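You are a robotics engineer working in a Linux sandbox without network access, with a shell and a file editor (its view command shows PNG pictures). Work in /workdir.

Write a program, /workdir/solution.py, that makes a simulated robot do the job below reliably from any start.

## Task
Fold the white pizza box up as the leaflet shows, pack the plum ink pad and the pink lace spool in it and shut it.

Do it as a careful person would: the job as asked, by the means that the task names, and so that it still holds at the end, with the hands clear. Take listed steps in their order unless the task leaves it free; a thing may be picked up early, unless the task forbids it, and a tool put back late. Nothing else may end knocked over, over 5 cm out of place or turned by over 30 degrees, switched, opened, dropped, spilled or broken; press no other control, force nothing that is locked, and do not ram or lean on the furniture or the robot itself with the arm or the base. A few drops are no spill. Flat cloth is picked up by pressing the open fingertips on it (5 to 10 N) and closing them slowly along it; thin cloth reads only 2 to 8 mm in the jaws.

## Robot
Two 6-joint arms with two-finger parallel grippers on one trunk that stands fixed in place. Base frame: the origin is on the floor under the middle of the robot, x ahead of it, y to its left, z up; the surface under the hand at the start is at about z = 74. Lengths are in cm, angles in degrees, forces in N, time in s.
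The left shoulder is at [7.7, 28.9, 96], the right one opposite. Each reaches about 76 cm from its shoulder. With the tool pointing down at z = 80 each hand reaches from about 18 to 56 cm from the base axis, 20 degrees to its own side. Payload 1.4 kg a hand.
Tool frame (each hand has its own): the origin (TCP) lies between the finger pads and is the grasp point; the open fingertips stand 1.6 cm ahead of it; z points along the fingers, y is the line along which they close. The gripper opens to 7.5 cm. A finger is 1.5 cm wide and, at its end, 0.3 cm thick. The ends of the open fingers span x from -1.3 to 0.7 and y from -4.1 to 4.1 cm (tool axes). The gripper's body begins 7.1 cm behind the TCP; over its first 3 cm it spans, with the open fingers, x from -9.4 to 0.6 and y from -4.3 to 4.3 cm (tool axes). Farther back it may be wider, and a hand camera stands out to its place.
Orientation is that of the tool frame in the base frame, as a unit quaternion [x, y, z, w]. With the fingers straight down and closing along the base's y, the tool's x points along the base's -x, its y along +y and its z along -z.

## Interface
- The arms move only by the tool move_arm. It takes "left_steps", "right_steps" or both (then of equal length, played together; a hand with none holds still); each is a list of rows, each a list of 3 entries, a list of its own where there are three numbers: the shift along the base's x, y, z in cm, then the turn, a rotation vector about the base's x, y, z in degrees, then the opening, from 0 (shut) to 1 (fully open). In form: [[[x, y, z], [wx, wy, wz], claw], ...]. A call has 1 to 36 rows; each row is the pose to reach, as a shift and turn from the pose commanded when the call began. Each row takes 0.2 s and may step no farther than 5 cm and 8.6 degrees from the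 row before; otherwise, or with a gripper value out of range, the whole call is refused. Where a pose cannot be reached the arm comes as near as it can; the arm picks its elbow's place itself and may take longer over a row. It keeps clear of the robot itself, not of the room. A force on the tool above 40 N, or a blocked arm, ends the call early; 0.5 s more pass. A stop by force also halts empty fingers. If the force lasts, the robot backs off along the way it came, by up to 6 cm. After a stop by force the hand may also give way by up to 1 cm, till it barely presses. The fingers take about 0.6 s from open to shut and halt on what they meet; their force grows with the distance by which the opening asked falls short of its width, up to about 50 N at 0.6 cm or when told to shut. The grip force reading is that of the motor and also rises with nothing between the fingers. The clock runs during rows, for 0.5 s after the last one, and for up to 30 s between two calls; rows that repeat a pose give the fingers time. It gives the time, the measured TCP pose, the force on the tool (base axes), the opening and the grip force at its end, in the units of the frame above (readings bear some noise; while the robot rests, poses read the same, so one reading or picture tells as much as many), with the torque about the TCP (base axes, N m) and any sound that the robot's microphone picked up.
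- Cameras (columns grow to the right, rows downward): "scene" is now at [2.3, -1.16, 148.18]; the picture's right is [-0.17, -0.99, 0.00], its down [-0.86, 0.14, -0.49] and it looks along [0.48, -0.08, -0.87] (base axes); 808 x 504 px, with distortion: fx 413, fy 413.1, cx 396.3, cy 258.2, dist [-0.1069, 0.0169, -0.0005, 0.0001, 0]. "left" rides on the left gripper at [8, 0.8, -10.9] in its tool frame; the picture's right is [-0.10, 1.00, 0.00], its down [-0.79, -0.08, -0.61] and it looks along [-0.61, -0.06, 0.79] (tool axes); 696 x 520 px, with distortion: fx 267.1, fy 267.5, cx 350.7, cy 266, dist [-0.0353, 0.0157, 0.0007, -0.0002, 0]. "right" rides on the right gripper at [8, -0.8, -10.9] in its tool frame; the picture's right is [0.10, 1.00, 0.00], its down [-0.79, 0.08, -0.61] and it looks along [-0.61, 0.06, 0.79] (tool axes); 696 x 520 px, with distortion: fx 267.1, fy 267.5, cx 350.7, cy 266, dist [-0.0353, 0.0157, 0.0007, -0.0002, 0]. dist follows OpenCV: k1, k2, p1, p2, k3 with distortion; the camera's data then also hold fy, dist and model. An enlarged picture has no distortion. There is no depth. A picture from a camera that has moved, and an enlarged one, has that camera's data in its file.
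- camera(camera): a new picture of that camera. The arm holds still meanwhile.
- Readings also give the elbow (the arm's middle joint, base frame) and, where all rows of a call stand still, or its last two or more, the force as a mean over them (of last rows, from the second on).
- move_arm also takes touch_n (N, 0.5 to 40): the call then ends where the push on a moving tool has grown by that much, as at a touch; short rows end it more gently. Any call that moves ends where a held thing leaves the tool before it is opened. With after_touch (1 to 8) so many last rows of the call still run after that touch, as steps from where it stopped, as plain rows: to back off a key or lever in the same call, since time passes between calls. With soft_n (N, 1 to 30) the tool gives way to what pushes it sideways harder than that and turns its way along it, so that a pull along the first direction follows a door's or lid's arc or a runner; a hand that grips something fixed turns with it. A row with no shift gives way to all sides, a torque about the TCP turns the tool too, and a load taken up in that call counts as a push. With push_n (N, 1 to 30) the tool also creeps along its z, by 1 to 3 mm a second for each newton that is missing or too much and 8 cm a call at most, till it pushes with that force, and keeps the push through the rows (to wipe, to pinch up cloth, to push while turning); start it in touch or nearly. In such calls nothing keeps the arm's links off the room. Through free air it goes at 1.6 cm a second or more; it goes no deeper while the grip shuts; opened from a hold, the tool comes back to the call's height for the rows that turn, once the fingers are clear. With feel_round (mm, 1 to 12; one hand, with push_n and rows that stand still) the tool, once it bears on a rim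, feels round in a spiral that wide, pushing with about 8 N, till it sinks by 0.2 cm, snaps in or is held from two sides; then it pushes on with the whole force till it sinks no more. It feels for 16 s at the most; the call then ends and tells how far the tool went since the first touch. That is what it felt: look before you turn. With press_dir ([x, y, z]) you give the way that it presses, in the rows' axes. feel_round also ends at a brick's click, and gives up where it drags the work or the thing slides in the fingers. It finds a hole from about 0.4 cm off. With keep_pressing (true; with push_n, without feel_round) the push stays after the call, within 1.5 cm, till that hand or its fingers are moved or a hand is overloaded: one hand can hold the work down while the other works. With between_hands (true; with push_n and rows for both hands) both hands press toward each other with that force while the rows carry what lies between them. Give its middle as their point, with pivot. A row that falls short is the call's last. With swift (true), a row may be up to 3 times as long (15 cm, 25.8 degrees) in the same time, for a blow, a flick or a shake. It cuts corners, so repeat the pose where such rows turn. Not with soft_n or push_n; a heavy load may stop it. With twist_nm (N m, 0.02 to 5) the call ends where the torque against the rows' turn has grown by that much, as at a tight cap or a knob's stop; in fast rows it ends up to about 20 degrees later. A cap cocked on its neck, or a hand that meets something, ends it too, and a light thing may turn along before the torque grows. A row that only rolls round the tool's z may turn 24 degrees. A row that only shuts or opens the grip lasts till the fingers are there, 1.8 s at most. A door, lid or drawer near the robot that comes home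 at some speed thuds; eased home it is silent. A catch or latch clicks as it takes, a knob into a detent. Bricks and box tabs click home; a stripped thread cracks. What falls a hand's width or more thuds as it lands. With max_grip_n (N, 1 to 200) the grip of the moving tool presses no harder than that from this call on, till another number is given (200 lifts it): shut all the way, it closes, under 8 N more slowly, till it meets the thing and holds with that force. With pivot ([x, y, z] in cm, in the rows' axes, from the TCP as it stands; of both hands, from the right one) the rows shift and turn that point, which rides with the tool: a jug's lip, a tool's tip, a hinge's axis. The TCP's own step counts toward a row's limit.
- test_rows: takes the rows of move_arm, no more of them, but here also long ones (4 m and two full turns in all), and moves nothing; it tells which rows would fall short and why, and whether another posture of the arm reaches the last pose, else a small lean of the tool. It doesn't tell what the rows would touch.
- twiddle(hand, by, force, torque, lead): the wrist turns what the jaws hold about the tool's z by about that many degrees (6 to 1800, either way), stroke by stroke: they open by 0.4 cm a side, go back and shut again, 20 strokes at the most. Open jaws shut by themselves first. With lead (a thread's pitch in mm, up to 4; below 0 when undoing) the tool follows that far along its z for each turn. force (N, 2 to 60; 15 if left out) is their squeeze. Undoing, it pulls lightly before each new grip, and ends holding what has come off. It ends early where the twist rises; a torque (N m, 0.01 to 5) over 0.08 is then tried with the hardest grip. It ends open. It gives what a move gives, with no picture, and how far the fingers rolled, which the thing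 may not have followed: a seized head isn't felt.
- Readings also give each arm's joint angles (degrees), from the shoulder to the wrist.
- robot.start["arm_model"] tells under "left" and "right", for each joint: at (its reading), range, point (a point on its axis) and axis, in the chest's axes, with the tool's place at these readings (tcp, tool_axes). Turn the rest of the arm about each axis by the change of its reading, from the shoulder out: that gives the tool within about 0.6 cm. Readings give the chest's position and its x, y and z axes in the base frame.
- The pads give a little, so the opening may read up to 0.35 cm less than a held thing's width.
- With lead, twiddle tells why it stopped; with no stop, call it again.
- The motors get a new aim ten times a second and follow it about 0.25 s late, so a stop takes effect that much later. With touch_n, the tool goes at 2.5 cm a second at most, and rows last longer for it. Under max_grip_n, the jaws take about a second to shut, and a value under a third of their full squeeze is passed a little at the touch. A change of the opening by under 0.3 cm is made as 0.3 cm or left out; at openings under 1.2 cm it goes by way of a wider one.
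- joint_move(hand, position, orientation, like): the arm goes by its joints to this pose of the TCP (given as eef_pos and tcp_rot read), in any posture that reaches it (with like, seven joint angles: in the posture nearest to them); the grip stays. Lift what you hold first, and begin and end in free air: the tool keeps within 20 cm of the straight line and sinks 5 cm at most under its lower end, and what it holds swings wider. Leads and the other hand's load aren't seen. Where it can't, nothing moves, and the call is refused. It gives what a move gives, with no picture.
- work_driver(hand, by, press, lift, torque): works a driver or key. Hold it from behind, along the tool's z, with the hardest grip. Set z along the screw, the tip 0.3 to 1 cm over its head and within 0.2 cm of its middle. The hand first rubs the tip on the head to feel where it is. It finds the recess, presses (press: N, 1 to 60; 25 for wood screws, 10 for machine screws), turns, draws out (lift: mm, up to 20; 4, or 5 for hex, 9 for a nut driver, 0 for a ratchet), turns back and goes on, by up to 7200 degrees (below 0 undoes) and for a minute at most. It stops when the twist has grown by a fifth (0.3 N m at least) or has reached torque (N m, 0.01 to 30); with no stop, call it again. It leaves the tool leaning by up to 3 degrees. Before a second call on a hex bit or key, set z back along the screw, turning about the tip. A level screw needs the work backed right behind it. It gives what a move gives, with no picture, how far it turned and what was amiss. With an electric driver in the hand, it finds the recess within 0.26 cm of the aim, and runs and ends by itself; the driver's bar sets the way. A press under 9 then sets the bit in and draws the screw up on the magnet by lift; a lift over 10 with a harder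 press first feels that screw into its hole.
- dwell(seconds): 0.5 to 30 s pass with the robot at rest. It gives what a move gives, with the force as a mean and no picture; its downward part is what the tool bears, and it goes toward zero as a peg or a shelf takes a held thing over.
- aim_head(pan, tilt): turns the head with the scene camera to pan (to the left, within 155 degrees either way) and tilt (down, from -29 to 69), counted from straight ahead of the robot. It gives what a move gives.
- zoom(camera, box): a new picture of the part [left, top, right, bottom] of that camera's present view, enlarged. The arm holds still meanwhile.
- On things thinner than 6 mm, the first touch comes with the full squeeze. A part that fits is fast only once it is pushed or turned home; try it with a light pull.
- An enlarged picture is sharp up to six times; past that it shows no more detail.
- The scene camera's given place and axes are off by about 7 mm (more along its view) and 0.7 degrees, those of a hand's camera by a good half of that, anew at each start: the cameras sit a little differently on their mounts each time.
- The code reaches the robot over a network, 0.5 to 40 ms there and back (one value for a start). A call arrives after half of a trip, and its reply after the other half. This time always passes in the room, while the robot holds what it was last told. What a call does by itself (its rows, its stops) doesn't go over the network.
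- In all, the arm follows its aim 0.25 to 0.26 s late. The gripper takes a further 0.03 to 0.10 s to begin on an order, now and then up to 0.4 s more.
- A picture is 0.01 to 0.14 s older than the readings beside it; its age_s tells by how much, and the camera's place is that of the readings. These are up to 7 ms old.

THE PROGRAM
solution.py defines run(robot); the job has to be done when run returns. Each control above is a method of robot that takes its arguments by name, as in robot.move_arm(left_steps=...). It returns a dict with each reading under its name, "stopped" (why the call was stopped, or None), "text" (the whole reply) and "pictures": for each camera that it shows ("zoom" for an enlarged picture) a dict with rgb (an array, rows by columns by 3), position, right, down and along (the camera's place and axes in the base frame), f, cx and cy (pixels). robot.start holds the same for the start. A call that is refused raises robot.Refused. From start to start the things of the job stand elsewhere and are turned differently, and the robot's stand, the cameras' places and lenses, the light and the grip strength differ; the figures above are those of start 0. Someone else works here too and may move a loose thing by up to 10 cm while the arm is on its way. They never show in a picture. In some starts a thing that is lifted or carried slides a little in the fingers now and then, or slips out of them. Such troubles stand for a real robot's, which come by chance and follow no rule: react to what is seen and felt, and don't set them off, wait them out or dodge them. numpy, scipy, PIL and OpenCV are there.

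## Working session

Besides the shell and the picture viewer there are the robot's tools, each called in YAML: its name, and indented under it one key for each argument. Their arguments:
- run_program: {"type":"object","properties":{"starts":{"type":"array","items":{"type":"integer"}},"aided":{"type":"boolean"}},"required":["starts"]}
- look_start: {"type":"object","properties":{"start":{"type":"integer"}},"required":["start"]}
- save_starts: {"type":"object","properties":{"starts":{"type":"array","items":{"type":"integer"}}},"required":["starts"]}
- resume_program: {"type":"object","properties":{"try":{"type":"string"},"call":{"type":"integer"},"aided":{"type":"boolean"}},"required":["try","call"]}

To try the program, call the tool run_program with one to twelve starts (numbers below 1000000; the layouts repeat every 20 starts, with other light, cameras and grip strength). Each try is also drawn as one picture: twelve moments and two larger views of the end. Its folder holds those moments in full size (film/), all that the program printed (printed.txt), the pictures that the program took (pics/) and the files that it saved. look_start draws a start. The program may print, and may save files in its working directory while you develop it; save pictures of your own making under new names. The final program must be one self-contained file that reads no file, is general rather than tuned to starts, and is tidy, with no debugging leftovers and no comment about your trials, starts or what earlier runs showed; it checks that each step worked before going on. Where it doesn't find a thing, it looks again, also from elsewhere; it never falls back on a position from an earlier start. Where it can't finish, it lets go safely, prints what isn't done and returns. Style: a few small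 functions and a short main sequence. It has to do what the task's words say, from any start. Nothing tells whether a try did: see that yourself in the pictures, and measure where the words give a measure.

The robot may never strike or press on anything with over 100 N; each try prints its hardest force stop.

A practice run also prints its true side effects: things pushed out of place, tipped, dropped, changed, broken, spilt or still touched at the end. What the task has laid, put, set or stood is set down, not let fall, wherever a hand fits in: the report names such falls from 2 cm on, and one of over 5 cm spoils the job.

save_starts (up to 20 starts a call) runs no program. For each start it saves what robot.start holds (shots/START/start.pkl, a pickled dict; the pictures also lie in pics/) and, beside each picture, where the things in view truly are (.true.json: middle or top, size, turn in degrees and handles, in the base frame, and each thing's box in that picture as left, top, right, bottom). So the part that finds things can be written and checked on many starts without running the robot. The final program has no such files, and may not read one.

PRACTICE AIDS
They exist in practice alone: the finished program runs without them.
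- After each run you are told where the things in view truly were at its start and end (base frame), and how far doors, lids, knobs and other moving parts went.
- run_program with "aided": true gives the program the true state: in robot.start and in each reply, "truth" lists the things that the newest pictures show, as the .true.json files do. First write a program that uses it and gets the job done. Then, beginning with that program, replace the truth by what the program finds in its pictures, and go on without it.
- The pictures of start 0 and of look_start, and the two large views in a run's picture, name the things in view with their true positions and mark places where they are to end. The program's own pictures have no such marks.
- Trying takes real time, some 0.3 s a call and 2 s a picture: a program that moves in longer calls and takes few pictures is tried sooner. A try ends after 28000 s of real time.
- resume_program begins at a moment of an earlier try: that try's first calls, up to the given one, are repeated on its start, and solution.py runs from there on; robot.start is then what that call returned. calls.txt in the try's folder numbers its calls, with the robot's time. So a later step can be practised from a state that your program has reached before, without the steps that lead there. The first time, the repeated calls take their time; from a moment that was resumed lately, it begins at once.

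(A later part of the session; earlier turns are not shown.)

```bash
cd /workdir && cat src/c_cell.py src/d_survey.py
```

```text
# ---------------------------------------------------------------- the robot and what it knows

Way = namedtuple("Way", "p R opening tip force")
WORLD = box_at(0, 0, 0)
ROOMY_PLACES = np.array([[40.0, 6.0, 0.0], [40.0, 14.0, -16.0]])


class Stopped(Exception):
    """A move did not end as planned; the step has to be begun anew."""


def way_in(frame, point, R, opening=0.0, finger=0, force=(0, 0, 0), part=TIP):
    """A way point: a finger's tip (0: the middle between both) at this point, pressing with this force."""
    tip, R = part + finger * opening / 2 * Y, frame[1] @ R
    return Way(frame[0] + frame[1] @ point - R @ tip, R, opening, tip, frame[1] @ force)


def in_step(ways):
    """Pairs up the hands' way points; a hand that has run out of them stays at its last."""
    count = max(map(len, ways.values()))
    return [{hand: own[min(i, len(own) - 1)] for hand, own in ways.items()} for i in range(count)]


def parked(hand):
    return way_in(WORLD, (30, 42 * SIGN[hand], 22), attitude(140 * SIGN[hand]), OPEN)


class Cell:
    def __init__(self, robot):
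        self.robot, self.reply = robot, robot.start
        self.model = {hand: ArmModel(hand) for hand in HANDS}
        self.aim = {hand: self.read(hand) for hand in HANDS}
        self.opening, self.unsure = dict.fromkeys(HANDS, OPEN), set(HANDS)
        self.box, self.angles = box_at(*ROOMY_PLACES[0]), dict.fromkeys(PANELS, 0.0)
        self.eye, self.obstacles, self.distances, self.table_edge = None, np.zeros(GRID.shape[:2], np.uint8), None, 0.0
        self.bare, self.items, self.pinching, self.clicks = None, {}, False, 0

    def call(self, control, **arguments):
        try:
            self.reply = {**self.reply, **getattr(self.robot, control)(**arguments)}
        except self.robot.Refused as why:
            raise Stopped(why) from why
        self.clicks += self.reply["text"].count("click")
        return self.reply

    def wait(self, seconds):
        self.call("dwell", seconds=seconds)

    def read(self, hand):
        return np.array(self.reply[hand + "_eef_pos"], float), Rotation.from_quat(self.reply[hand + "_tcp_rot"]).as_matrix()

    def width(self, hand):
        return self.reply[hand + "_width"]

    def feel(self, hand, tip):
        """Where this point of the tool truly is and the force that it exerts, from the joints' give."""
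        q = joints(hand, *self.read(hand))
        give = joints(hand, *self.aim[hand]) - q
        p, R = self.model[hand].tool(q - give * SERVO / FLEX)
        weight = np.array([1, 1, 1, 7, 7, 7])
        return p + R @ tip, np.linalg.lstsq(torques(hand, q, tip, np.eye(3)) * weight[:, None], weight * SERVO * np.radians(give), rcond=None)[0]

    def way(self, *arguments, **options):
        return way_in(self.box, *arguments, **options)

    def swing(self, hand, way):
        """Way points that take the hand to this one by an even turn of its joints."""
        model = self.model[hand]
        start, end = joints(hand, *self.aim[hand]), joints(hand, *model.order(way))
        stops = np.linspace(start, end, int(abs(end - start).max() / 7) + 2)[1:-1]
        return [Way(*model.tool(q), way.opening, TIP, np.zeros(3)) for q in stops] + [way]

    def move(self, ways, cm=3.0, deg=7.5, **options):
        """Takes each hand through its way points, at most cm and deg a row."""
        goals = [{hand: (*self.model[hand].order(way), way.opening) for hand, way in stage.items()} for stage in in_step(ways)]
        for _ in range(12):
            rows = self.rows_through(goals, cm, deg)
            goals = self.play(rows[:36], options) + rows[36:]
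            if not goals:
                return
        raise Stopped("the move does not come to an end")

    def rows_through(self, goals, cm, deg):
        rows, last = [], dict(self.aim)
        for goal in goals:
            legs = {hand: (p - last[hand][0], turn_of(R @ last[hand][1].T)) for hand, (p, R, _) in goal.items()}
            count = max(1, *(math.ceil(max(np.linalg.norm(shift) / cm, np.linalg.norm(spin) / deg) - 1e-3) for shift, spin in legs.values()))
            rows += [{hand: (last[hand][0] + shift * i / count, turn(spin * i / count) @ last[hand][1], goal[hand][2])
                      for hand, (shift, spin) in legs.items()} for i in range(1, count + 1)]
            last.update(goal)
        return rows

    def play(self, rows, options):
        """One call of move_arm. Returns the rows that are left if it ended because card slid out of the jaws."""
        steps = {hand + "_steps": [[(row[hand][0] - self.aim[hand][0]).tolist(), turn_of(row[hand][1] @ self.aim[hand][1].T).tolist(),
                                    min(row[hand][2] / OPEN, 1.0)] for row in rows] for hand in rows[0]}
        reply = self.call("move_arm", **steps, **options)
        for hand, (p, R, opening) in rows[-1].items():
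            self.aim[hand], self.opening[hand] = (p, R), opening
        meant = {hand: (*self.aim[hand], self.opening[hand]) for hand in HANDS}
        short = [hand for hand in HANDS if hand + " hand out of reach" in reply["text"]]
        for hand in HANDS if reply["stopped"] else short:
            self.aim[hand] = self.read(hand)
            self.unsure.add(hand)
        if reply["stopped"] and "left the tool" in reply["stopped"]:
            row = re.search(r"row (\d+)", reply["stopped"])
            return [{**meant, **rest} for rest in rows[min(int(row[1]) if row else 36, len(rows)) - 1:]]
        if reply["stopped"] or short:
            raise Stopped(reply["stopped"] or "out of reach")
        return []

    def raised(self, hand, way):
        """This way point with the whole arm swung up from the shoulder."""
        p, R = links(hand, joints(hand, way.p, way.R) - [0, 14, 0, 0, 0, 0])[:2]
        return way._replace(p=p, R=R)

    def go(self, hand, ways, **options):
        self.move({hand: ways}, **options)

    def follow(self, hand, ways):
        """Goes through the way points two at a time, pushing as much more or less as keeps the fingertip on them."""
        extra = np.zeros(3)
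        for i in range(0, len(ways), 2):
            pair = [way._replace(force=way.force + extra) for way in ways[i:i + 2]]
            self.go(hand, pair, cm=1)
            miss = pair[-1].p + pair[-1].R @ pair[-1].tip - self.feel(hand, pair[-1].tip)[0]
            extra = np.clip(extra + [2.2, 2.2, 0] * miss, -5, 5)

    def park(self, *hands):
        """Takes the hands aside. After a stop only a move by the joints makes the commanded pose known again."""
        self.move({hand: self.swing(hand, parked(hand)) for hand in hands}, cm=4.5, deg=8.4)
        for hand in sorted(self.unsure & set(hands)):
            p, R = self.aim[hand]
            with suppress(Stopped):
                self.call("joint_move", hand=hand, position=p.tolist(), orientation=Rotation.from_matrix(R).as_quat().tolist())
                self.unsure.remove(hand)

    def touch(self, hand, way):
        """Lowers the fingertip on to the surface at this way point and corrects the arm's height by it."""
        in_air = np.clip(self.feel(hand, way.tip)[1][2], -4, 0)
        for depth in np.arange(0, 1.7, 0.2):
            self.go(hand, [way._replace(p=way.p - depth * UP)] * 2, cm=0.4)
            tip, force = self.feel(hand, way.tip)
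            if force[2] < in_air - 6:
                self.model[hand].x[2] -= tip[2] - (way.p + way.R @ way.tip)[2]
                return
        raise Stopped("nothing under the fingertip")

    def picture(self, around, half=120):
        """An enlarged picture of these points from the head."""
        pixels = self.eye.pixels(around)
        size = np.array(self.eye.image.shape[1::-1])
        half = min(max(half, *((np.ptp(pixels, axis=0) / 2 + 18) * [1, 1.6])), 300) * np.array([1, 1 / 1.6])
        middle = np.clip((pixels.min(0) + pixels.max(0)) / 2, half, size - half)
        reply = self.call("zoom", camera="scene", box=[int(edge) for edge in (*(middle - half), *(middle + half))])
        return Camera(reply["pictures"]["zoom"]).at(self.eye.p, self.eye.R)

    def evidence(self, cam):
        return card_evidence(cam, hidden_by_robot(cam, [links(hand, joints(hand, *self.read(hand))) for hand in HANDS]))

    def look(self, *free, **expected):
        """Measures the box's place and the named creases anew; returns how far the box has moved."""
        self.angles.update(expected)
        before = corners(self.box, self.angles)
        for _ in range(3):
            cam, place = self.picture(corners(self.box, self.angles)), place_of(self.box)
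            rows, columns = np.array([(20, 90), (20, 170), (80, 90), (80, 170)]).T
            lift = cv2.getPerspectiveTransform(np.float32([columns, rows]).T.copy(), np.float32(cam.pixels(GRID[rows, columns])))
            backdrop = cv2.warpPerspective(self.obstacles, lift, cam.image.shape[1::-1])
            found, angles, fit = fit_box(cam, self.evidence(cam), backdrop, place, self.angles, [*free, *expected])
            self.box, self.angles = box_at(*found), {**self.angles, **angles}
            if fit > 0.75 and math.dist(found[:2], place[:2]) < 2:
                return np.linalg.norm(corners(self.box, self.angles)[:4] - before[:4], axis=1).max()
        raise Stopped("the box does not look as it should")

    def make_sure(self):
        """Ends the step if the box is no longer where the hands are heading."""
        if self.look() > 1.5:
            raise Stopped("the box has been moved")

    def clearance(self, points, berth=0.0):
        """How far each point is from the leaflet, which leans back, and from the items with this berth round them."""
        height = points[:, 2] - TABLE
        cells = (points[:, :2] - 0.45 * height[:, None] * [1, 0] - GRID[0, 0, :2]) / CELL
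        gaps = [0.9 * map_coordinates(self.distances, cells.T, order=1, mode="nearest")]
        for item, place in self.items.values():
            beside = abs((points - [*place[:2], TABLE]) @ turn(place[2] * UP))[:, :2] - item.rim.max(0)[:2]
            gaps.append(np.maximum(beside.max(1) - berth, height - item.height - 3 * berth))
        return np.min(gaps, axis=0)


class Rehearsal(Cell):
    """Takes down the poses of a step without moving, to judge where the box should lie for it."""

    def __init__(self, cell, act, berth=0.0):
        self.__dict__.update(cell.__dict__, angles=dict(cell.angles), stages=[{}], shapes=[], berth=berth)
        self.look()
        act(self)

    def call(self, control, **arguments):
        return self.reply

    def swing(self, hand, way):
        return [way]

    def move(self, ways, **options):
        stages = in_step(ways)
        for stage in stages:
            known = self.stages[-1]
            change = max(np.linalg.norm(way.p - known[hand].p) / 3 + np.linalg.norm(way.R - known[hand].R) / 0.5
                         + np.linalg.norm(way.force - known[hand].force) / 8 if hand in known else 9 for hand, way in stage.items())
            if change > (0.3 if stage is stages[-1] else 1):
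                self.stages.append({**known, **stage})

    def park(self, *hands):
        self.stages.append({hand: way for hand, way in self.stages[-1].items() if hand not in hands})

    def touch(self, hand, way):
        self.go(hand, [way])

    def follow(self, hand, ways):
        self.go(hand, ways)

    def look(self, *free, **expected):
        self.angles.update(expected)
        self.shapes.append(rim_of(WORLD, self.angles) - WORLD[0])
        return 0.0

    def margins(self, place):
        """The room (about in cm) that the step has with the box at this place, by what limits it."""
        box = box_at(*place)
        R = box[1] @ self.box[1].T
        shape = np.vstack(self.shapes) @ box[1].T + box[0]
        found = {"table": [place[0] - 5.5 - self.table_edge + 1], "things": [self.clearance(shape, self.berth).min()],
                 "joints": [], "trunk": [], "arms": [9]}
        solids = {}
        for stage in self.stages:
            for hand, way in stage.items():
                if id(way) not in solids:
                    there = way._replace(p=box[0] + R @ (way.p - self.box[0]), R=R @ way.R, force=R @ way.force)
                    solids[id(way)] = self.judge(hand, there, found)
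            if len(stage) == 2:
                left, right = (solids[id(way)] for way in stage.values())
                found["arms"] += [gap_between(left[0], right[0]), gap_between(left[1], right[1]) - 0.5]
        return {limit: min(values) for limit, values in found.items()}

    def judge(self, hand, way, found):
        q = joints(hand, *self.model[hand].order(way))
        told, true = links(hand, q).frames, links(hand, joints(hand, way.p, way.R)).frames
        fingers = np.vstack([(FINGER_SPHERES + [0, 0, way.opening / 2, 0, 0]) * [1, 1, side, 1, 1] for side in (1, -1)])
        found["table"].append(2 + (way.p[0] - self.table_edge - 1) * np.clip(-way.force[2] / 8, 0, 1))
        found["joints"].append((np.minimum(q - LIMITS[:, 0], LIMITS[:, 1] - q) / [3, 3, 7, 3, 3, 3]).min())
        for frames in (told, true):
            centres, radii = spheres(HAND_SPHERES, frames)
            beyond = centres[:, ::2] - TRUNK_CORNER
            found["trunk"].append((np.hypot(*np.maximum(beyond, 0).T) + np.minimum(beyond.max(1), 0) - radii).min() - 0.5)
        centres, radii = spheres(np.vstack([HAND_SPHERES[2:], fingers]), true)
        found["things"].append((self.clearance(centres) - radii).min())
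        return spheres(ARM_SPHERES, told), spheres(np.vstack([ARM_SPHERES, fingers]), true)

    def best_place(self):
        """Where the box lies now if there is room enough, else the nearest place with more of it."""
        here = place_of(self.box)

        def crowding(place):
            room = np.array(list(self.margins(place).values()))
            return np.log(np.exp(-2 * room).sum() + math.exp(-4)) / 2 + 0.02 * np.linalg.norm((place - here) * [1, 1, 0.3]) + (place[2] / 40) ** 4

        staying = crowding(here)
        if staying < -1.2:
            return here
        start = min(here, *ROOMY_PLACES, key=crowding)
        simplex = np.vstack([start, start + np.diag([4, -5, 10])])
        best = minimize(crowding, start, method="Nelder-Mead", options=dict(initial_simplex=simplex, maxfev=70, xatol=0.4, fatol=0.03))
        return best.x if best.fun < staying - 0.25 else here


# ---------------------------------------------------------------- getting to know the room and the arms

# Poses of the left hand for looking at the blank: x and y from its middle, height, azimuth, lean, tilt.
VIEWS = ((-6, 8, 13, 170, -5, 0), (-6, 12, 10, 150, 0, 15), (-8, 8, 8, 120, 35, -10), (0, 12, 8, 82, 35, 10), (-2, 8, 11, 82, 0, -45),
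         (-10, -8, 9, 82, 35, -20), (2, -10, 8, 82, 30, -10), (-2, -12, 10, 105, 35, 30), (0, 14, 11, 150, 20, 50), (2, 16, 11, 180, 5, 50),
         (0, 10, 8, 210, 35, 10), (0, 8, 8, 225, 20, -10), (-2, 0, 11, 225, -5, 45), (-8, -10, 8, 220, 5, 0))


def survey(cell):
    """Finds the blank and takes it as the measure of where the head's camera truly is."""
    cell.park(*HANDS)
    for pan, tilt in ((5, 63), (0, 68), (18, 56), (-18, 56)):
        cell.call("aim_head", pan=pan, tilt=tilt)
        cell.eye = Camera(cell.call("camera", camera="scene")["pictures"]["scene"])
        place, fit = find_blank(cell.eye.from_above(cell.evidence(cell.eye)))
        if fit > 0.55:
            break
    else:
        return False
    cell.box = box_at(*place)
    map_table(cell)
    cell.look()
    cam, _, _ = fit_flat(cell.picture(corners(cell.box, {})), cell.box[0], cell.box, (8, 4, 2, 2), 0.8, 0.8)
    cell.eye = cell.eye.at(cam.p, cam.R)
    map_table(cell)
    return True


def map_table(cell):
    """Maps the tall white things that stand beyond the blank, and where the table is bare."""
    white = cell.eye.from_above(cell.evidence(cell.eye))
    red, green, _ = cell.eye.from_above(cell.eye.image).transpose(2, 0, 1) + 1
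    outline = (FACES @ cell.box[1].T + cell.box[0] - GRID[0, 0])[..., 1::-1] / CELL
    blank = cv2.dilate(fill(np.zeros(white.shape, np.uint8), outline, 1), np.ones((5, 5))) > 0
    redness, x = red / green, GRID[..., 0]
    beyond = (x > cell.box[0][0] + 8) & ~blank & (white > 0) & (redness < np.median(redness[blank]) + 0.07)
    solid = cv2.morphologyEx(cv2.morphologyEx(beyond.astype(np.uint8), cv2.MORPH_CLOSE, np.ones((3, 3))), cv2.MORPH_OPEN, np.ones((17, 17)))
    _, labels = cv2.connectedComponents(solid)
    cell.obstacles = solid * np.isin(labels, labels[x > 75])    # what is tall hides the table far behind it
    cell.distances = CELL * (cv2.distanceTransform(1 - cell.obstacles, cv2.DIST_L2, 5) - cv2.distanceTransform(cell.obstacles, cv2.DIST_L2, 5))
    wood = (white < 0) & (redness < np.median(redness[white < 0]) + 0.08)
    cell.bare = CELL * cv2.distanceTransform(cv2.medianBlur((wood | blank).astype(np.uint8), 3), cv2.DIST_L2, 5)
    on_table = np.median(cell.bare[:, abs(GRID[0, :, 1]) < 25], axis=1) > 2
    cell.table_edge = min(corners(cell.box, {})[:, 0].min(), x[on_table, 0].min(initial=99) - 2)


def sight_of_blank(cell, hand, cam, read, reaches):
    """What a picture from the hand tells of its camera's true place; None if the blank's rim is not found."""
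    model, q = cell.model[hand], joints(hand, *read)
    centre = model.tool(q)[0]
    seen, firmness, hits = fit_flat(model.camera(cam, read), centre, cell.box, reaches, reaches[0] / 12, reaches[0] / 6)
    spread = np.linalg.inv(firmness + 1e-3 * np.eye(6)) + np.diag(np.repeat([0.08, 0.12], 3) ** 2)
    return (cam, read, q, seen, centre, np.linalg.cholesky(np.linalg.inv(spread)).T) if hits > 40 else None


def calibrate(cell, hand):
    """Learns how far the arm's readings are off by looking at the flat blank from several sides."""
    model, s = cell.model[hand], SIGN[hand]
    middle = np.array([np.clip(cell.box[0][0], 37, 44), cell.box[0][1] / 2 - 3 + 3 * (s > 0), 0])
    pictures, fingertips, sights = [], [], []
    for x, y, w, azimuth, lean, tilt in VIEWS:
        way = way_in(WORLD, middle + (x, s * y, w), attitude(s * azimuth, lean, s * tilt), OPEN)
        with suppress(Stopped):
            cell.go(hand, cell.swing(hand, way) + [way] * 2, cm=4.5, deg=8.4)
        cam, read = Camera(cell.call("camera", camera=hand)["pictures"][hand]), cell.read(hand)
        pictures.append((cam, read))
        tips = finger_corners(cam, read, cell.width(hand))
        fingertips += [(cam, read, *tips)] if tips else []
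        sights += filter(None, [sight_of_blank(cell, hand, cam, read, (50, 30, 16, 8, 4, 2)[min(2 * len(sights), 2):])])
        model.learn(fingertips, sights)
    cell.park(hand)
    sights = list(filter(None, (sight_of_blank(cell, hand, cam, read, (8, 4, 2)) for cam, read in pictures)))
    misfit = model.learn(fingertips, sights)
    return cell.look() < 0.3 and len(sights) > len(VIEWS) // 2 and np.median(abs(misfit)) < 1.5
```

```bash
cd /workdir && cat src/e_folding.py
```

```text
# ---------------------------------------------------------------- the tray

def hold_down(cell, hand, u, v, lean, force, tilt=0, azimuth=90):
    """Pins the blank to the table with the shut fingers."""
    R = attitude(azimuth * SIGN[hand], lean, tilt)
    cell.go(hand, cell.swing(hand, cell.way((u, v, 9), R)))
    cell.make_sure()
    cell.go(hand, [cell.way((u, v, 1.0), R)])
    cell.touch(hand, cell.way((u, v, CARD), R))
    cell.go(hand, [cell.way((u, v, CARD - 0.05), R, force=force)], cm=0.4)
    return [cell.way((u, v, w), R) for w in (0.2, 1.0)], [cell.way((u, v, 9), R)]


def let_go(cell, hand, hold):
    cell.go(hand, hold[0], cm=0.5)
    cell.go(hand, hold[1])
    cell.park(hand)


def stop_holding(cell, hand, hold):
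    cell.park(OTHER[hand])
    let_go(cell, hand, hold)


def flick(cell, hand, hinge, outward, length, azimuth, lean, push, top):
    """Lifts a panel that lies flat by pressing a finger's pad against its cut edge and swinging it up."""
    R, finger = facing(azimuth, lean, 5, outward)

    def at(angle, out=0.1, up=0.0, push=0.0, down=0.0):
        c, n = cs(angle)
        bending = np.interp(angle, (0, 13, 40), (0, 29, 41)) / length if push else 0
        point = hinge + (length + out) * (c * outward + n * UP) + up * UP
        return cell.way(point, R, 6, finger, -push * outward + ((bending - push * n) / c - down) * UP)

    cell.go(hand, cell.swing(hand, at(0, -0.8, 8)) + [at(0, -0.8, 1)])
    cell.touch(hand, at(0, -0.8, CARD))
    cell.go(hand, [at(0, -0.8, 0.8), at(0, 0.9, 0.8), at(0, 0.8, 0.2), at(0, 0.7, down=4)], cm=0.6)
    cell.go(hand, [at(0, push=newton, down=4) for newton in np.linspace(1, push, 7)], cm=1)
    cell.go(hand, [at(angle, push=push * (1 + angle / 150)) for angle in np.linspace(0, top, 19)], cm=2)
    cell.go(hand, [at(top, 0, push=push / 2), at(top, 0), at(top - 15, 2.5, 1), at(top - 15, 2.5, 7)], cm=2)


def hold_opposite(cell, s, push):
    """Pins the floor against a push on this side."""
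    if s > 0:
        return hold_down(cell, "right", -2.5, 0, 45, (push, 0, -19), tilt=22)
    return hold_down(cell, "left", 2.2, 0, 25, (-push, 0, -19), tilt=29, azimuth=130)


def lift_side(cell, s, attempt):
    hand, hold = "left" if s > 0 else "right", hold_opposite(cell, s, 9)
    flick(cell, hand, (8.65 * s, 0.3 * SIGN[hand], 0), s * X, 4.8, 90 * SIGN[hand], 38, 14 + 1.5 * attempt, 41 + 2 * attempt)
    stop_holding(cell, OTHER[hand], hold)
    cell.look(**{SIDE[s]: 20})


def raise_side(cell, s, attempt):
    """Pushes a lifted side over, well beyond upright, so that it springs back to upright."""
    hand, start, top = "left" if s > 0 else "right", cell.angles[SIDE[s]], 154 + attempt
    R, finger = facing(90 * SIGN[hand], 38, 0, s * X)

    def at(angle, out=0.0, up=0.0, push=0.0):
        c, n = cs(angle)
        edge = np.array([4.8 * c + 0.14 * n + 0.55, max(4.8 * n - 1.0, 0.15)])
        face = np.array([3.6 * c + 0.14 * n + 0.25, 0.14 + 3.6 * n - 0.14 * c])
        u, w = edge + np.interp(angle, (80, 110), (0, 1)) * (face - edge)
        direction = -s * X if angle < 90 else -s * n * X + c * UP
        point = (s * (8.65 + u + out), 0.3 * SIGN[hand], w + up)
        return cell.way(point, R, np.interp(angle, (30, 100), (0, OPEN)), -finger, push * direction)

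    def needed(angle):
        return min(np.interp(angle, (45, 70, 135, 150), (10.5, 6.5, 6.5, 10)), 3 + (angle - start) * (0.5 if start < 35 else 0.12))

    hold = hold_opposite(cell, s, 6)
    cell.go(hand, cell.swing(hand, at(start, 1.0, 7)) + [at(start, 1.0, 2.5)])
    cell.go(hand, [at(start, 1.0), at(start, push=3)], cm=1.2)
    cell.follow(hand, [at(angle, push=needed(angle)) for angle in [*np.arange(start + 10, top, 10), top]])
    cell.wait(8)
    cell.go(hand, [at(angle) for angle in np.linspace(top - 12, 82, 5)] + [at(82, 0.8), at(82, 0.8, 6)], cm=1.5)
    stop_holding(cell, OTHER[hand], hold)
    cell.look(**{SIDE[s]: 92, ear_name(s, "left"): -30, ear_name(s, "right"): -30})


def ear_name(s, hand):
    return f"{SIDE[s]} {'front' if hand == 'left' else 'back'} ear"


def fold_ear(cell, s, hand, attempt):
    """Grips an ear from above and twists it in."""
    t, wall, now = SIGN[hand], cell.angles[SIDE[s]], cell.angles[ear_name(s, hand)]
    start, top = max(now, 0 if s > 0 else 22), 153 + attempt

    def at(angle, opening=0.0, up=0.0, loose=0.0):
        along, across = (np.array([-s * n, t * c, 0]) for c, n in (cs(angle), cs(angle + 90)))
        azimuth = math.degrees(math.atan2(along[1], along[0]))
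        R, out = (attitude(azimuth, 20), 5.1 - 0.5 * loose) if s > 0 else (attitude(azimuth + 180), 3.6 - 1.3 * loose)
        side = cell.box[0] + cell.box[1] @ (8.65 * s, 7.58 * t, 0), cell.box[1] @ turn(-s * (1.5 + loose * (wall - 91.5)) * Y)
        return way_in(side, (2.4 + up) * UP + out * along + loose * 3 * cs(now - start)[1] * across, R, opening)

    hold = hold_down(cell, OTHER[hand], 0, -15.5 * t, 30, (0, 0, -8))
    cell.go(hand, cell.swing(hand, at(start, 7, 6, 1)) + [at(start, 7, 0, 1)])
    cell.go(hand, [at(start, 7 * share, 0, share) for share in (0.8, 0.6, 0.4, 0.2, 0, 0, 0, 0)], max_grip_n=20)
    cell.go(hand, [at(angle) for angle in np.linspace(start, top, 19)], deg=8)
    cell.wait(6)
    cell.go(hand, [at(angle) for angle in np.linspace(top, 93, 8)] + [at(93, 2.5)] * 4 + [at(93, 2.5, 6)], deg=8)
    stop_holding(cell, OTHER[hand], hold)
    cell.look(SIDE[s], **{ear_name(s, hand): 91})


def before_front(cell, v, w, opening, tilt, side, force=(0, 0), u=-1, lean=17):
    """The left hand across the front wall, with its outer (1) or inner (-1) fingertip at v, w."""
    R, outer = facing(180, lean, tilt, Y)
    return cell.way((u, v, w), R, opening, side * outer, (0, *force))


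def outside_front(panel, v, **angles):
    """Where (v, w) a point on the underside of the flat front gets to."""
    R, t = folded(angles)[panel]
    return (R @ (0, v, -CARD / 2) + t)[1:]


def lift_front(cell, attempt):
    hold = hold_down(cell, "right", 0, -4.5, 38, (0, 4, -16))
    flick(cell, "left", (0, 12.72, 0), Y, 5.23, 180, 25, 13.5 + attempt, 44 + 3 * attempt)
    stop_holding(cell, "right", hold)
    cell.look(top=15)


def raise_front(cell, attempt):
    """Slides a finger under the lifted front, stands the wall up and bends its top over the ears."""
    def at(v, w, tilt=62, force=(0, 0)):
        return before_front(cell, v, w, 5.5, tilt, 1, force, lean=12)

    def pushing(front, top, inner, force):
        return at(*outside_front("inner", 14.1, front=front, top=top, inner=inner), np.interp(front, (20, 80), (62, 45)), force)

    def rising(front):
        moment = np.interp(front, (0, 13, 40, 90), (0, 27, 38, 44))
        return pushing(front, 10, 25, moment / 6.2 * np.array(cs(front + np.interp(front, (20, 90), (100, 125)))))

    hold = hold_down(cell, "right", -0.5, -1, 36, (0, 5, -17), -24, 140)
    cell.go("left", cell.swing("left", at(20.5, 8)) + [at(20.5, 1.7)])
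    cell.go("left", [at(20.5, 0.2), at(14.1, 0.2, force=(-1, 0))], cm=1)
    cell.go("left", [rising(front) for front in np.linspace(4, 90, 16)], cm=1)
    cell.go("left", [pushing(90, top, 30, force) for top, force in zip(range(15, 76, 15), ((-8, -6), (-8, -9), (-6, -11), (-5, -11), (-4, -11)))], cm=0.4)
    cell.wait(4)
    cell.go("left", [pushing(88, 50, 25, (-4, -2)), pushing(70, 40, 20, (-1, 0)), pushing(40, 35, 20, (0, 0)), at(13.5, 6, 45), at(17, 11, 45)], cm=1.2)
    stop_holding(cell, "right", hold)
    cell.angles.update(top=35, inner=25)
    cell.look(front=45)


def roll_front(cell, attempt):
    """One finger holds the front wall upright, the other folds the inner wall down and the palm presses its tabs home."""
    def at(v, w, opening, tilt, force=(0, 0), u=-4.5, part=HEEL):
        R, outer = facing(180, -25, tilt, Y)
        return cell.way((u, v, w), R, opening, outer, (0, *force), part)

    def rising(front, out=0.0, push=0.0):
        return at(*outside_front("front", 11.5, front=front) + out * np.array(cs(35)), 6.6, 56, push * np.array(cs(front + 100)))

    def press(inward, *stops):
        cell.go("left", [at(8.04, w, opening, 0, (-inward, -down), 6.3, PALM) for w, opening, down in stops for _ in range(4)], cm=0.6)

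    hold = hold_down(cell, "right", -1.5, -3.5, 36, (0, 4, -15), -24, 140)
    cell.go("left", cell.swing("left", rising(35, 9)) + [rising(35, 1)])
    cell.go("left", [rising(35 + 55 * share, push=10 * share) for share in np.linspace(0, 1, 7)], cm=1)
    cell.go("left", [at(8.04, 3.7, opening, 56, (-9, -2)) for opening in (*np.linspace(6.6, 3.8, 9), 3.8, 3.8)], max_grip_n=200)
    folding = ((3.7, 3.8, 35, 3), (3.7, 3.8, 15, 5), (3.6, 3.8, 0, 6), (3.2, 3.5, 0, 7), (2.7, 3.3, 0, 8), (2.2, 3.0, 0, 8))
    cell.go("left", [at(8.04, w, opening, tilt, (-7, -down)) for w, opening, tilt, down in folding for _ in range(2)], cm=0.8, deg=5)
    press(6, (5.3, 3, 12), (5.15, 2.6, 19), (5.3, 2.6, 5))
    press(1, (5.3, 2.6, 4))
    let_go(cell, "right", hold)
    for narrowest in (0.85, 0.7, 0.95):
        if not cell.clicks:
            press(1, (5.4, 2.2, 1), (5.5, 1.6, 0), (5.5, narrowest, 0), (5.5, narrowest, 0))
            press(1, (5.3, narrowest, 9), (5.15, narrowest, 16), (5.05, narrowest, 20), (5.1, 1.8, 18))
    cell.go("left", [at(8.4, *stop) for stop in ((2.1, 2, 0), (2.2, 3.5, 3), (2.4, 5, 6), (2.8, 6, 10), (4.5, 6, 20), (7, 6, 25), (12, 6, 25))], cm=1.5)
    cell.park("left")
    cell.angles.update(top=85, inner=95, far=90, near=90)
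    cell.look(front=90)


def drag(cell, place):
    """Slides the blank over the table under two fingertips, which trail behind the wrists."""
    start = place_of(cell.box)
    u = np.clip(39 - (start[0] + place[0]) / 2, -3.5, 3.5)
    spots = {"left": (u, 5.5), "right": (u, -15.5)}

    def spot(hand, place):
        return np.array([*place[:2], 0]) + turn(place[2] * UP) @ (*spots[hand], 0)

    def at(hand, share, w, pull=0.0, push=0.0):
        shift = spot(hand, place) - spot(hand, start)
        ahead = shift / max(np.linalg.norm(shift), 1.0)
        R = turn(13 * np.cross(UP, ahead)) @ attitude(115 * SIGN[hand], 16)
        return way_in(WORLD, spot(hand, start + share * (place - start)) + w * UP, R, force=pull * ahead - push * UP)

    shortest, longest = sorted(np.linalg.norm(spot(hand, place) - spot(hand, start)) for hand in HANDS)
    if shortest < 0.4 * longest:    # it does not turn about a fingertip that stands still, so this is only the first half of a detour
        place = (start + place) / 2 + [0, 4 if start[1] < 5 else -4, 0]
    cell.move({hand: cell.swing(hand, at(hand, 0, 9)) for hand in HANDS})
    cell.make_sure()
    cell.move({hand: [at(hand, 0, 1)] for hand in HANDS})
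    for hand in HANDS:
        cell.touch(hand, at(hand, 0, CARD))
    cell.move({hand: [at(hand, share, CARD, 6.5, 9) for share in (*np.linspace(0, 1, 11), 1)] + [at(hand, 1, CARD, 0, 4)]
               for hand in HANDS}, cm=1.2)
    cell.move({hand: [at(hand, 1, w) for w in (1, 9)] for hand in HANDS})
    cell.park(*HANDS)
    cell.box = box_at(*place)
    cell.look()


# ---------------------------------------------------------------- the lid

def on_front(cell, opening=0.0, up=0.0, box=None):
    depth = 1.3 if len(cell.items) == 2 else 2.4    # clear of what is packed
    return way_in(box or cell.box, (-1, 7.56, depth + up), attitude(180, 10), opening)


def pinch_front(cell):
    """The left hand takes the tray by its front wall."""
    if not cell.pinching:
        cell.go("left", cell.swing("left", on_front(cell, 4, 8)))
        cell.make_sure()
        cell.go("left", [on_front(cell, 4)] + [on_front(cell)] * 5, max_grip_n=200)
        cell.pinching = True
    cell.go("left", [on_front(cell)])


def release_front(cell):
    if cell.pinching:
        cell.go("left", [on_front(cell, 3)] * 3 + [on_front(cell, 3, 8)])
        cell.pinching = False
        cell.park("left")
        cell.look()


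def carry(cell, place):
    pinch_front(cell)
    cell.go("left", [on_front(cell, box=box_at(*stop)) for stop in np.linspace(place_of(cell.box), place, 6)[1:]], cm=1.5, deg=4)
    cell.box = box_at(*place)
    cell.look("back", "lid")


def behind(cell, v, w, tilt, opening=0.0, force=(0, 0), side=1):
    """The right hand lying flat behind the box, with its lower fingertip at v, w."""
    R, lower = facing(180, 12, tilt, -Y)
    return cell.way((0, v, w), R, opening, side * lower, (0, *force))


def outside_lid(back, lid, r, out):
    """The point (v, w) that lies r along the lid and out beyond its middle layer, and the lid's normal."""
    (cb, nb), (c, n) = cs(back), cs(back + lid)
    return np.array([-7.9 - 4.8 * cb - r * c - out * n, 0.14 + 4.8 * nb + r * n - out * c]), np.array([n, c])


def raise_back(cell, attempt):
    """Tips the tray forward to get the right hand under the lid, and pushes the back wall upright."""
    def tipped(angle):
        R, edge = turn(-angle * X), np.array([0, 8.04, 0])
        return on_front(cell, box=(cell.box[0] + cell.box[1] @ (edge - R @ edge), cell.box[1] @ R))

    def on_lid(back, lid, r, tilt=72, out=0.0, push=0.0, slide=0.0):
        point, normal = outside_lid(back, lid, r, 0.3 + out)
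        return behind(cell, *point, tilt, force=push * normal + slide * normal[::-1] * [-1, 1])

    pinch_front(cell)
    cell.go("left", [tipped(angle) for angle in (5, 10, 15)], deg=3)
    cell.go("right", cell.swing("right", behind(cell, -38, 14, 65)) + [behind(cell, -36, 6.5, 72), behind(cell, -27.5, 6.5, 72)])
    cell.move({"left": [tipped(angle) for angle in (12, 8, 4, 0)], "right": [on_lid(12, 12, 16), on_lid(15, 15, 16)]}, cm=1.5, deg=3)
    cell.go("right", [on_lid(25, 20, 16, push=1.5), on_lid(35, 25, 16, push=1.5)], cm=2)
    cell.go("right", [on_lid(back, 25, r, push=30 / (r + 4.5), slide=-1) for back, r in ((45, 10), (50, 7), (55, 4))], cm=2)
    cell.go("right", [on_lid(back, 25, 3.5, 65, push=4.5) for back in (64, 73, 82, 91)], cm=1)
    cell.wait(7)
    cell.go("right", [on_lid(back, 20, 3.5, 70) for back in (80, 65, 50)]
            + [on_lid(45, 20, 3.5, 70, 3), behind(cell, -32, 9, 65), cell.way((0, -34, 20), attitude(200, 20))], cm=2)
    cell.park("right")
    cell.look(back=43, lid=3)


def astride(cell, panel, angles, point, heading, flip, opening):
    """Fingers on both faces of a panel; the point and the fingers' heading are those on the flat blank."""
    R, t = folded({**cell.angles, **angles})[panel]
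    along = np.array([*cs(heading), 0])
    return cell.way(R @ (*point, 0) + t, R @ np.column_stack([np.cross(flip * UP, along), flip * UP, along]), opening)


def fold_wing(cell, s, attempt):
    """Grips a wing from the lid's end and twists it in."""
    wing, back, lid = SIDE[s] + " wing", cell.angles["back"], cell.angles["lid"]
    start, top, r, heading = max(15, cell.angles[wing]), 152, 2.8, 90 + 15 * s
    rest = 0.66 * (top - 14)

    def at(angle, opening=0.0, out=0.0, loose=0.0, share=1.0):
        now = {"lid": lid + share * (60 - back - lid), wing: angle}
        way = astride(cell, wing, now, (s * (8.2 + r), -24.2) - out * np.array(cs(heading)), heading, s, opening)
        slack = r * (cs(angle)[1] - cs(cell.angles[wing])[1])
        return way._replace(p=way.p - loose * slack * cell.box[1] @ folded(cell.angles)["lid"][0][:, 2])

    pinch_front(cell)
    cell.go("right", cell.swing("right", at(start, 7, 7, 1, 0)) + [at(start, 7, 0, 1, 0)])
    cell.go("right", [at(start, 7 * share, 0, share, 0) for share in (1, 0.75, 0.5, 0.25, 0, 0, 0)], max_grip_n=200)
    cell.go("right", [at(start + share * (top - start), share=share) for share in np.linspace(0, 1, 20)], deg=8)
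    cell.wait(7)
    cell.go("right", [at(angle) for angle in np.linspace(top, rest, 9)] + [at(rest, 2.5)] * 4 + [at(rest, 2.5, 5.5)], deg=8)
    cell.park("right")
    cell.look("back", "lid", **{wing: 90})


def fold_flap(cell, attempt):
    """Bends the flap just so far that it stays springy: it holds the lid shut by pressing on the front wall."""
    start, top = np.array([cell.angles[name] for name in ("back", "lid", "flap")]), 105 + 5 * attempt
    bent, rest = np.array([40, 0, top]), np.array([start[0], 5, 0.66 * (top - 14)])

    def at(angles, opening=0.0, out=0.0):
        return astride(cell, "flap", dict(zip(("back", "lid", "flap"), angles)), (1, -29.1 - out), 58, 1, opening)

    pinch_front(cell)
    cell.go("right", cell.swing("right", at(start, 6, 4.5)) + [at(start, 6)] + [at(start)] * 5, max_grip_n=200)
    cell.go("right", [at(angles) for angles in np.linspace(start, bent, 19)], cm=2)
    cell.wait(7)
    cell.go("right", [at(angles) for angles in np.linspace(bent, rest, 9)] + [at(rest, 4)] * 4 + [at(rest, 4, 9)], cm=2)
    cell.park("right")
    cell.look("back", "lid", flap=60)


def shut(cell, attempt):
    """The right hand swings back wall and lid over; the left backs the tray, then tucks the flap in."""
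    def backing(push=0.0, v=8.04, w=4.3, opening=1.0):
        return before_front(cell, v, w, opening, 65, 1, (-push, 0), 0, 12)

    def lifting(back, lid, r, push=0.0, out=0.0):
        return behind(cell, *(outside_lid(back, lid, r, 0.4 + out)[0] - OPEN * np.array(cs(72))), 72, OPEN, (push, -push / 2))

    def swinging(lid, push, down):
        c, n = cs(lid)
        tilt = math.degrees(math.acos(-(0.14 - 0.14 * c + 1.14 * n) / OPEN)) - lid
        return behind(cell, -8.04, 3.8, tilt, OPEN, (push, -down))

    def tucking(lid, flap, out=0.0, push=0.0):
        R, t = folded({"back": 90, "lid": lid, "flap": flap})["flap"]
        _, v, w = R @ (0, -30.3, -0.45) + t
        return before_front(cell, v + out, w, 0, 65, 0, (-push, 0), 0, 12)

    release_front(cell)
    back, lid, flap = (cell.angles[name] for name in ("back", "lid", "flap"))
    cell.go("left", cell.swing("left", before_front(cell, 12, 9, 1, 40, 1, u=0, lean=12)))
    cell.make_sure()
    cell.go("right", cell.swing("right", behind(cell, -34, 12, 60, OPEN)))
    cell.move({"left": [backing(v=10, w=3.5), backing(v=8.2)],
               "right": [behind(cell, -32, 5, 72, OPEN), behind(cell, -24, 2.8, 72, OPEN), lifting(back, lid, 9, out=0.3)]}, cm=2)
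    path = ((50, 2, 8.7, 0.5), (58, 4, 8.4, 1), (66, 6, 8.1, 1.5), (74, 8, 7.8, 2), (82, 10, 7.5, 2), (90, 13, 7.1, 2.5), (90, 22, 6.6, 2.5))
    cell.move({"left": [backing(stop[3]) for stop in path], "right": [lifting(*stop) for stop in path]})
    cell.go("right", [swinging(angle, 3, 2.5) for angle in (28, 34, 40, 44, 48, 52, 56, 60, 65)], cm=0.5, deg=4)
    cell.move({"left": [backing(2), backing(), backing(v=9, opening=0), backing(v=11, w=6, opening=0), tucking(65, flap, 3.5), tucking(65, flap, 1)],
               "right": [swinging(65, 2, 3), swinging(65, 0, 3)]}, cm=1.2)
    shares = np.linspace(0, 1, 7)
    cell.move({"left": [tucking(65, flap + (100 - flap) * share, push=4 * share) for share in shares],
               "right": [swinging(65, 4 * share, 2) for share in shares]})
    lids = (68, 71, 74, 77, 80)
    cell.move({"left": [tucking(angle, 100 - (angle - 65) / 4, push=4) for angle in lids], "right": [swinging(angle, 4, 4) for angle in lids]})
    cell.move({"left": [tucking(80, 96, push=2), tucking(80, 96), tucking(80, 95, 0.5), tucking(80, 95, 3), before_front(cell, 14, 12, 1, 40, 1)],
               "right": [swinging(80, 1, 5), swinging(80, -1, 6), swinging(80, 0, 6)]}, cm=1.5)
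    cell.go("right", [swinging(angle, 1, down) for angle, down in ((83, 7), (86, 8), (89, 10), (92, 12), (92, 14))], cm=0.5, deg=4)
    cell.wait(8)
    cell.go("right", [behind(cell, -8.2, 3.8, 8, OPEN, (0, -8)), behind(cell, -8.5, 4.2, 8, OPEN), behind(cell, -9.3, 5, 8, OPEN),
                      behind(cell, -22, 16, 30, OPEN)], cm=1)
    cell.park(*HANDS)
    cell.wait(5)
    cell.angles["flap"] = 88
    cell.look(back=88, lid=92)
```

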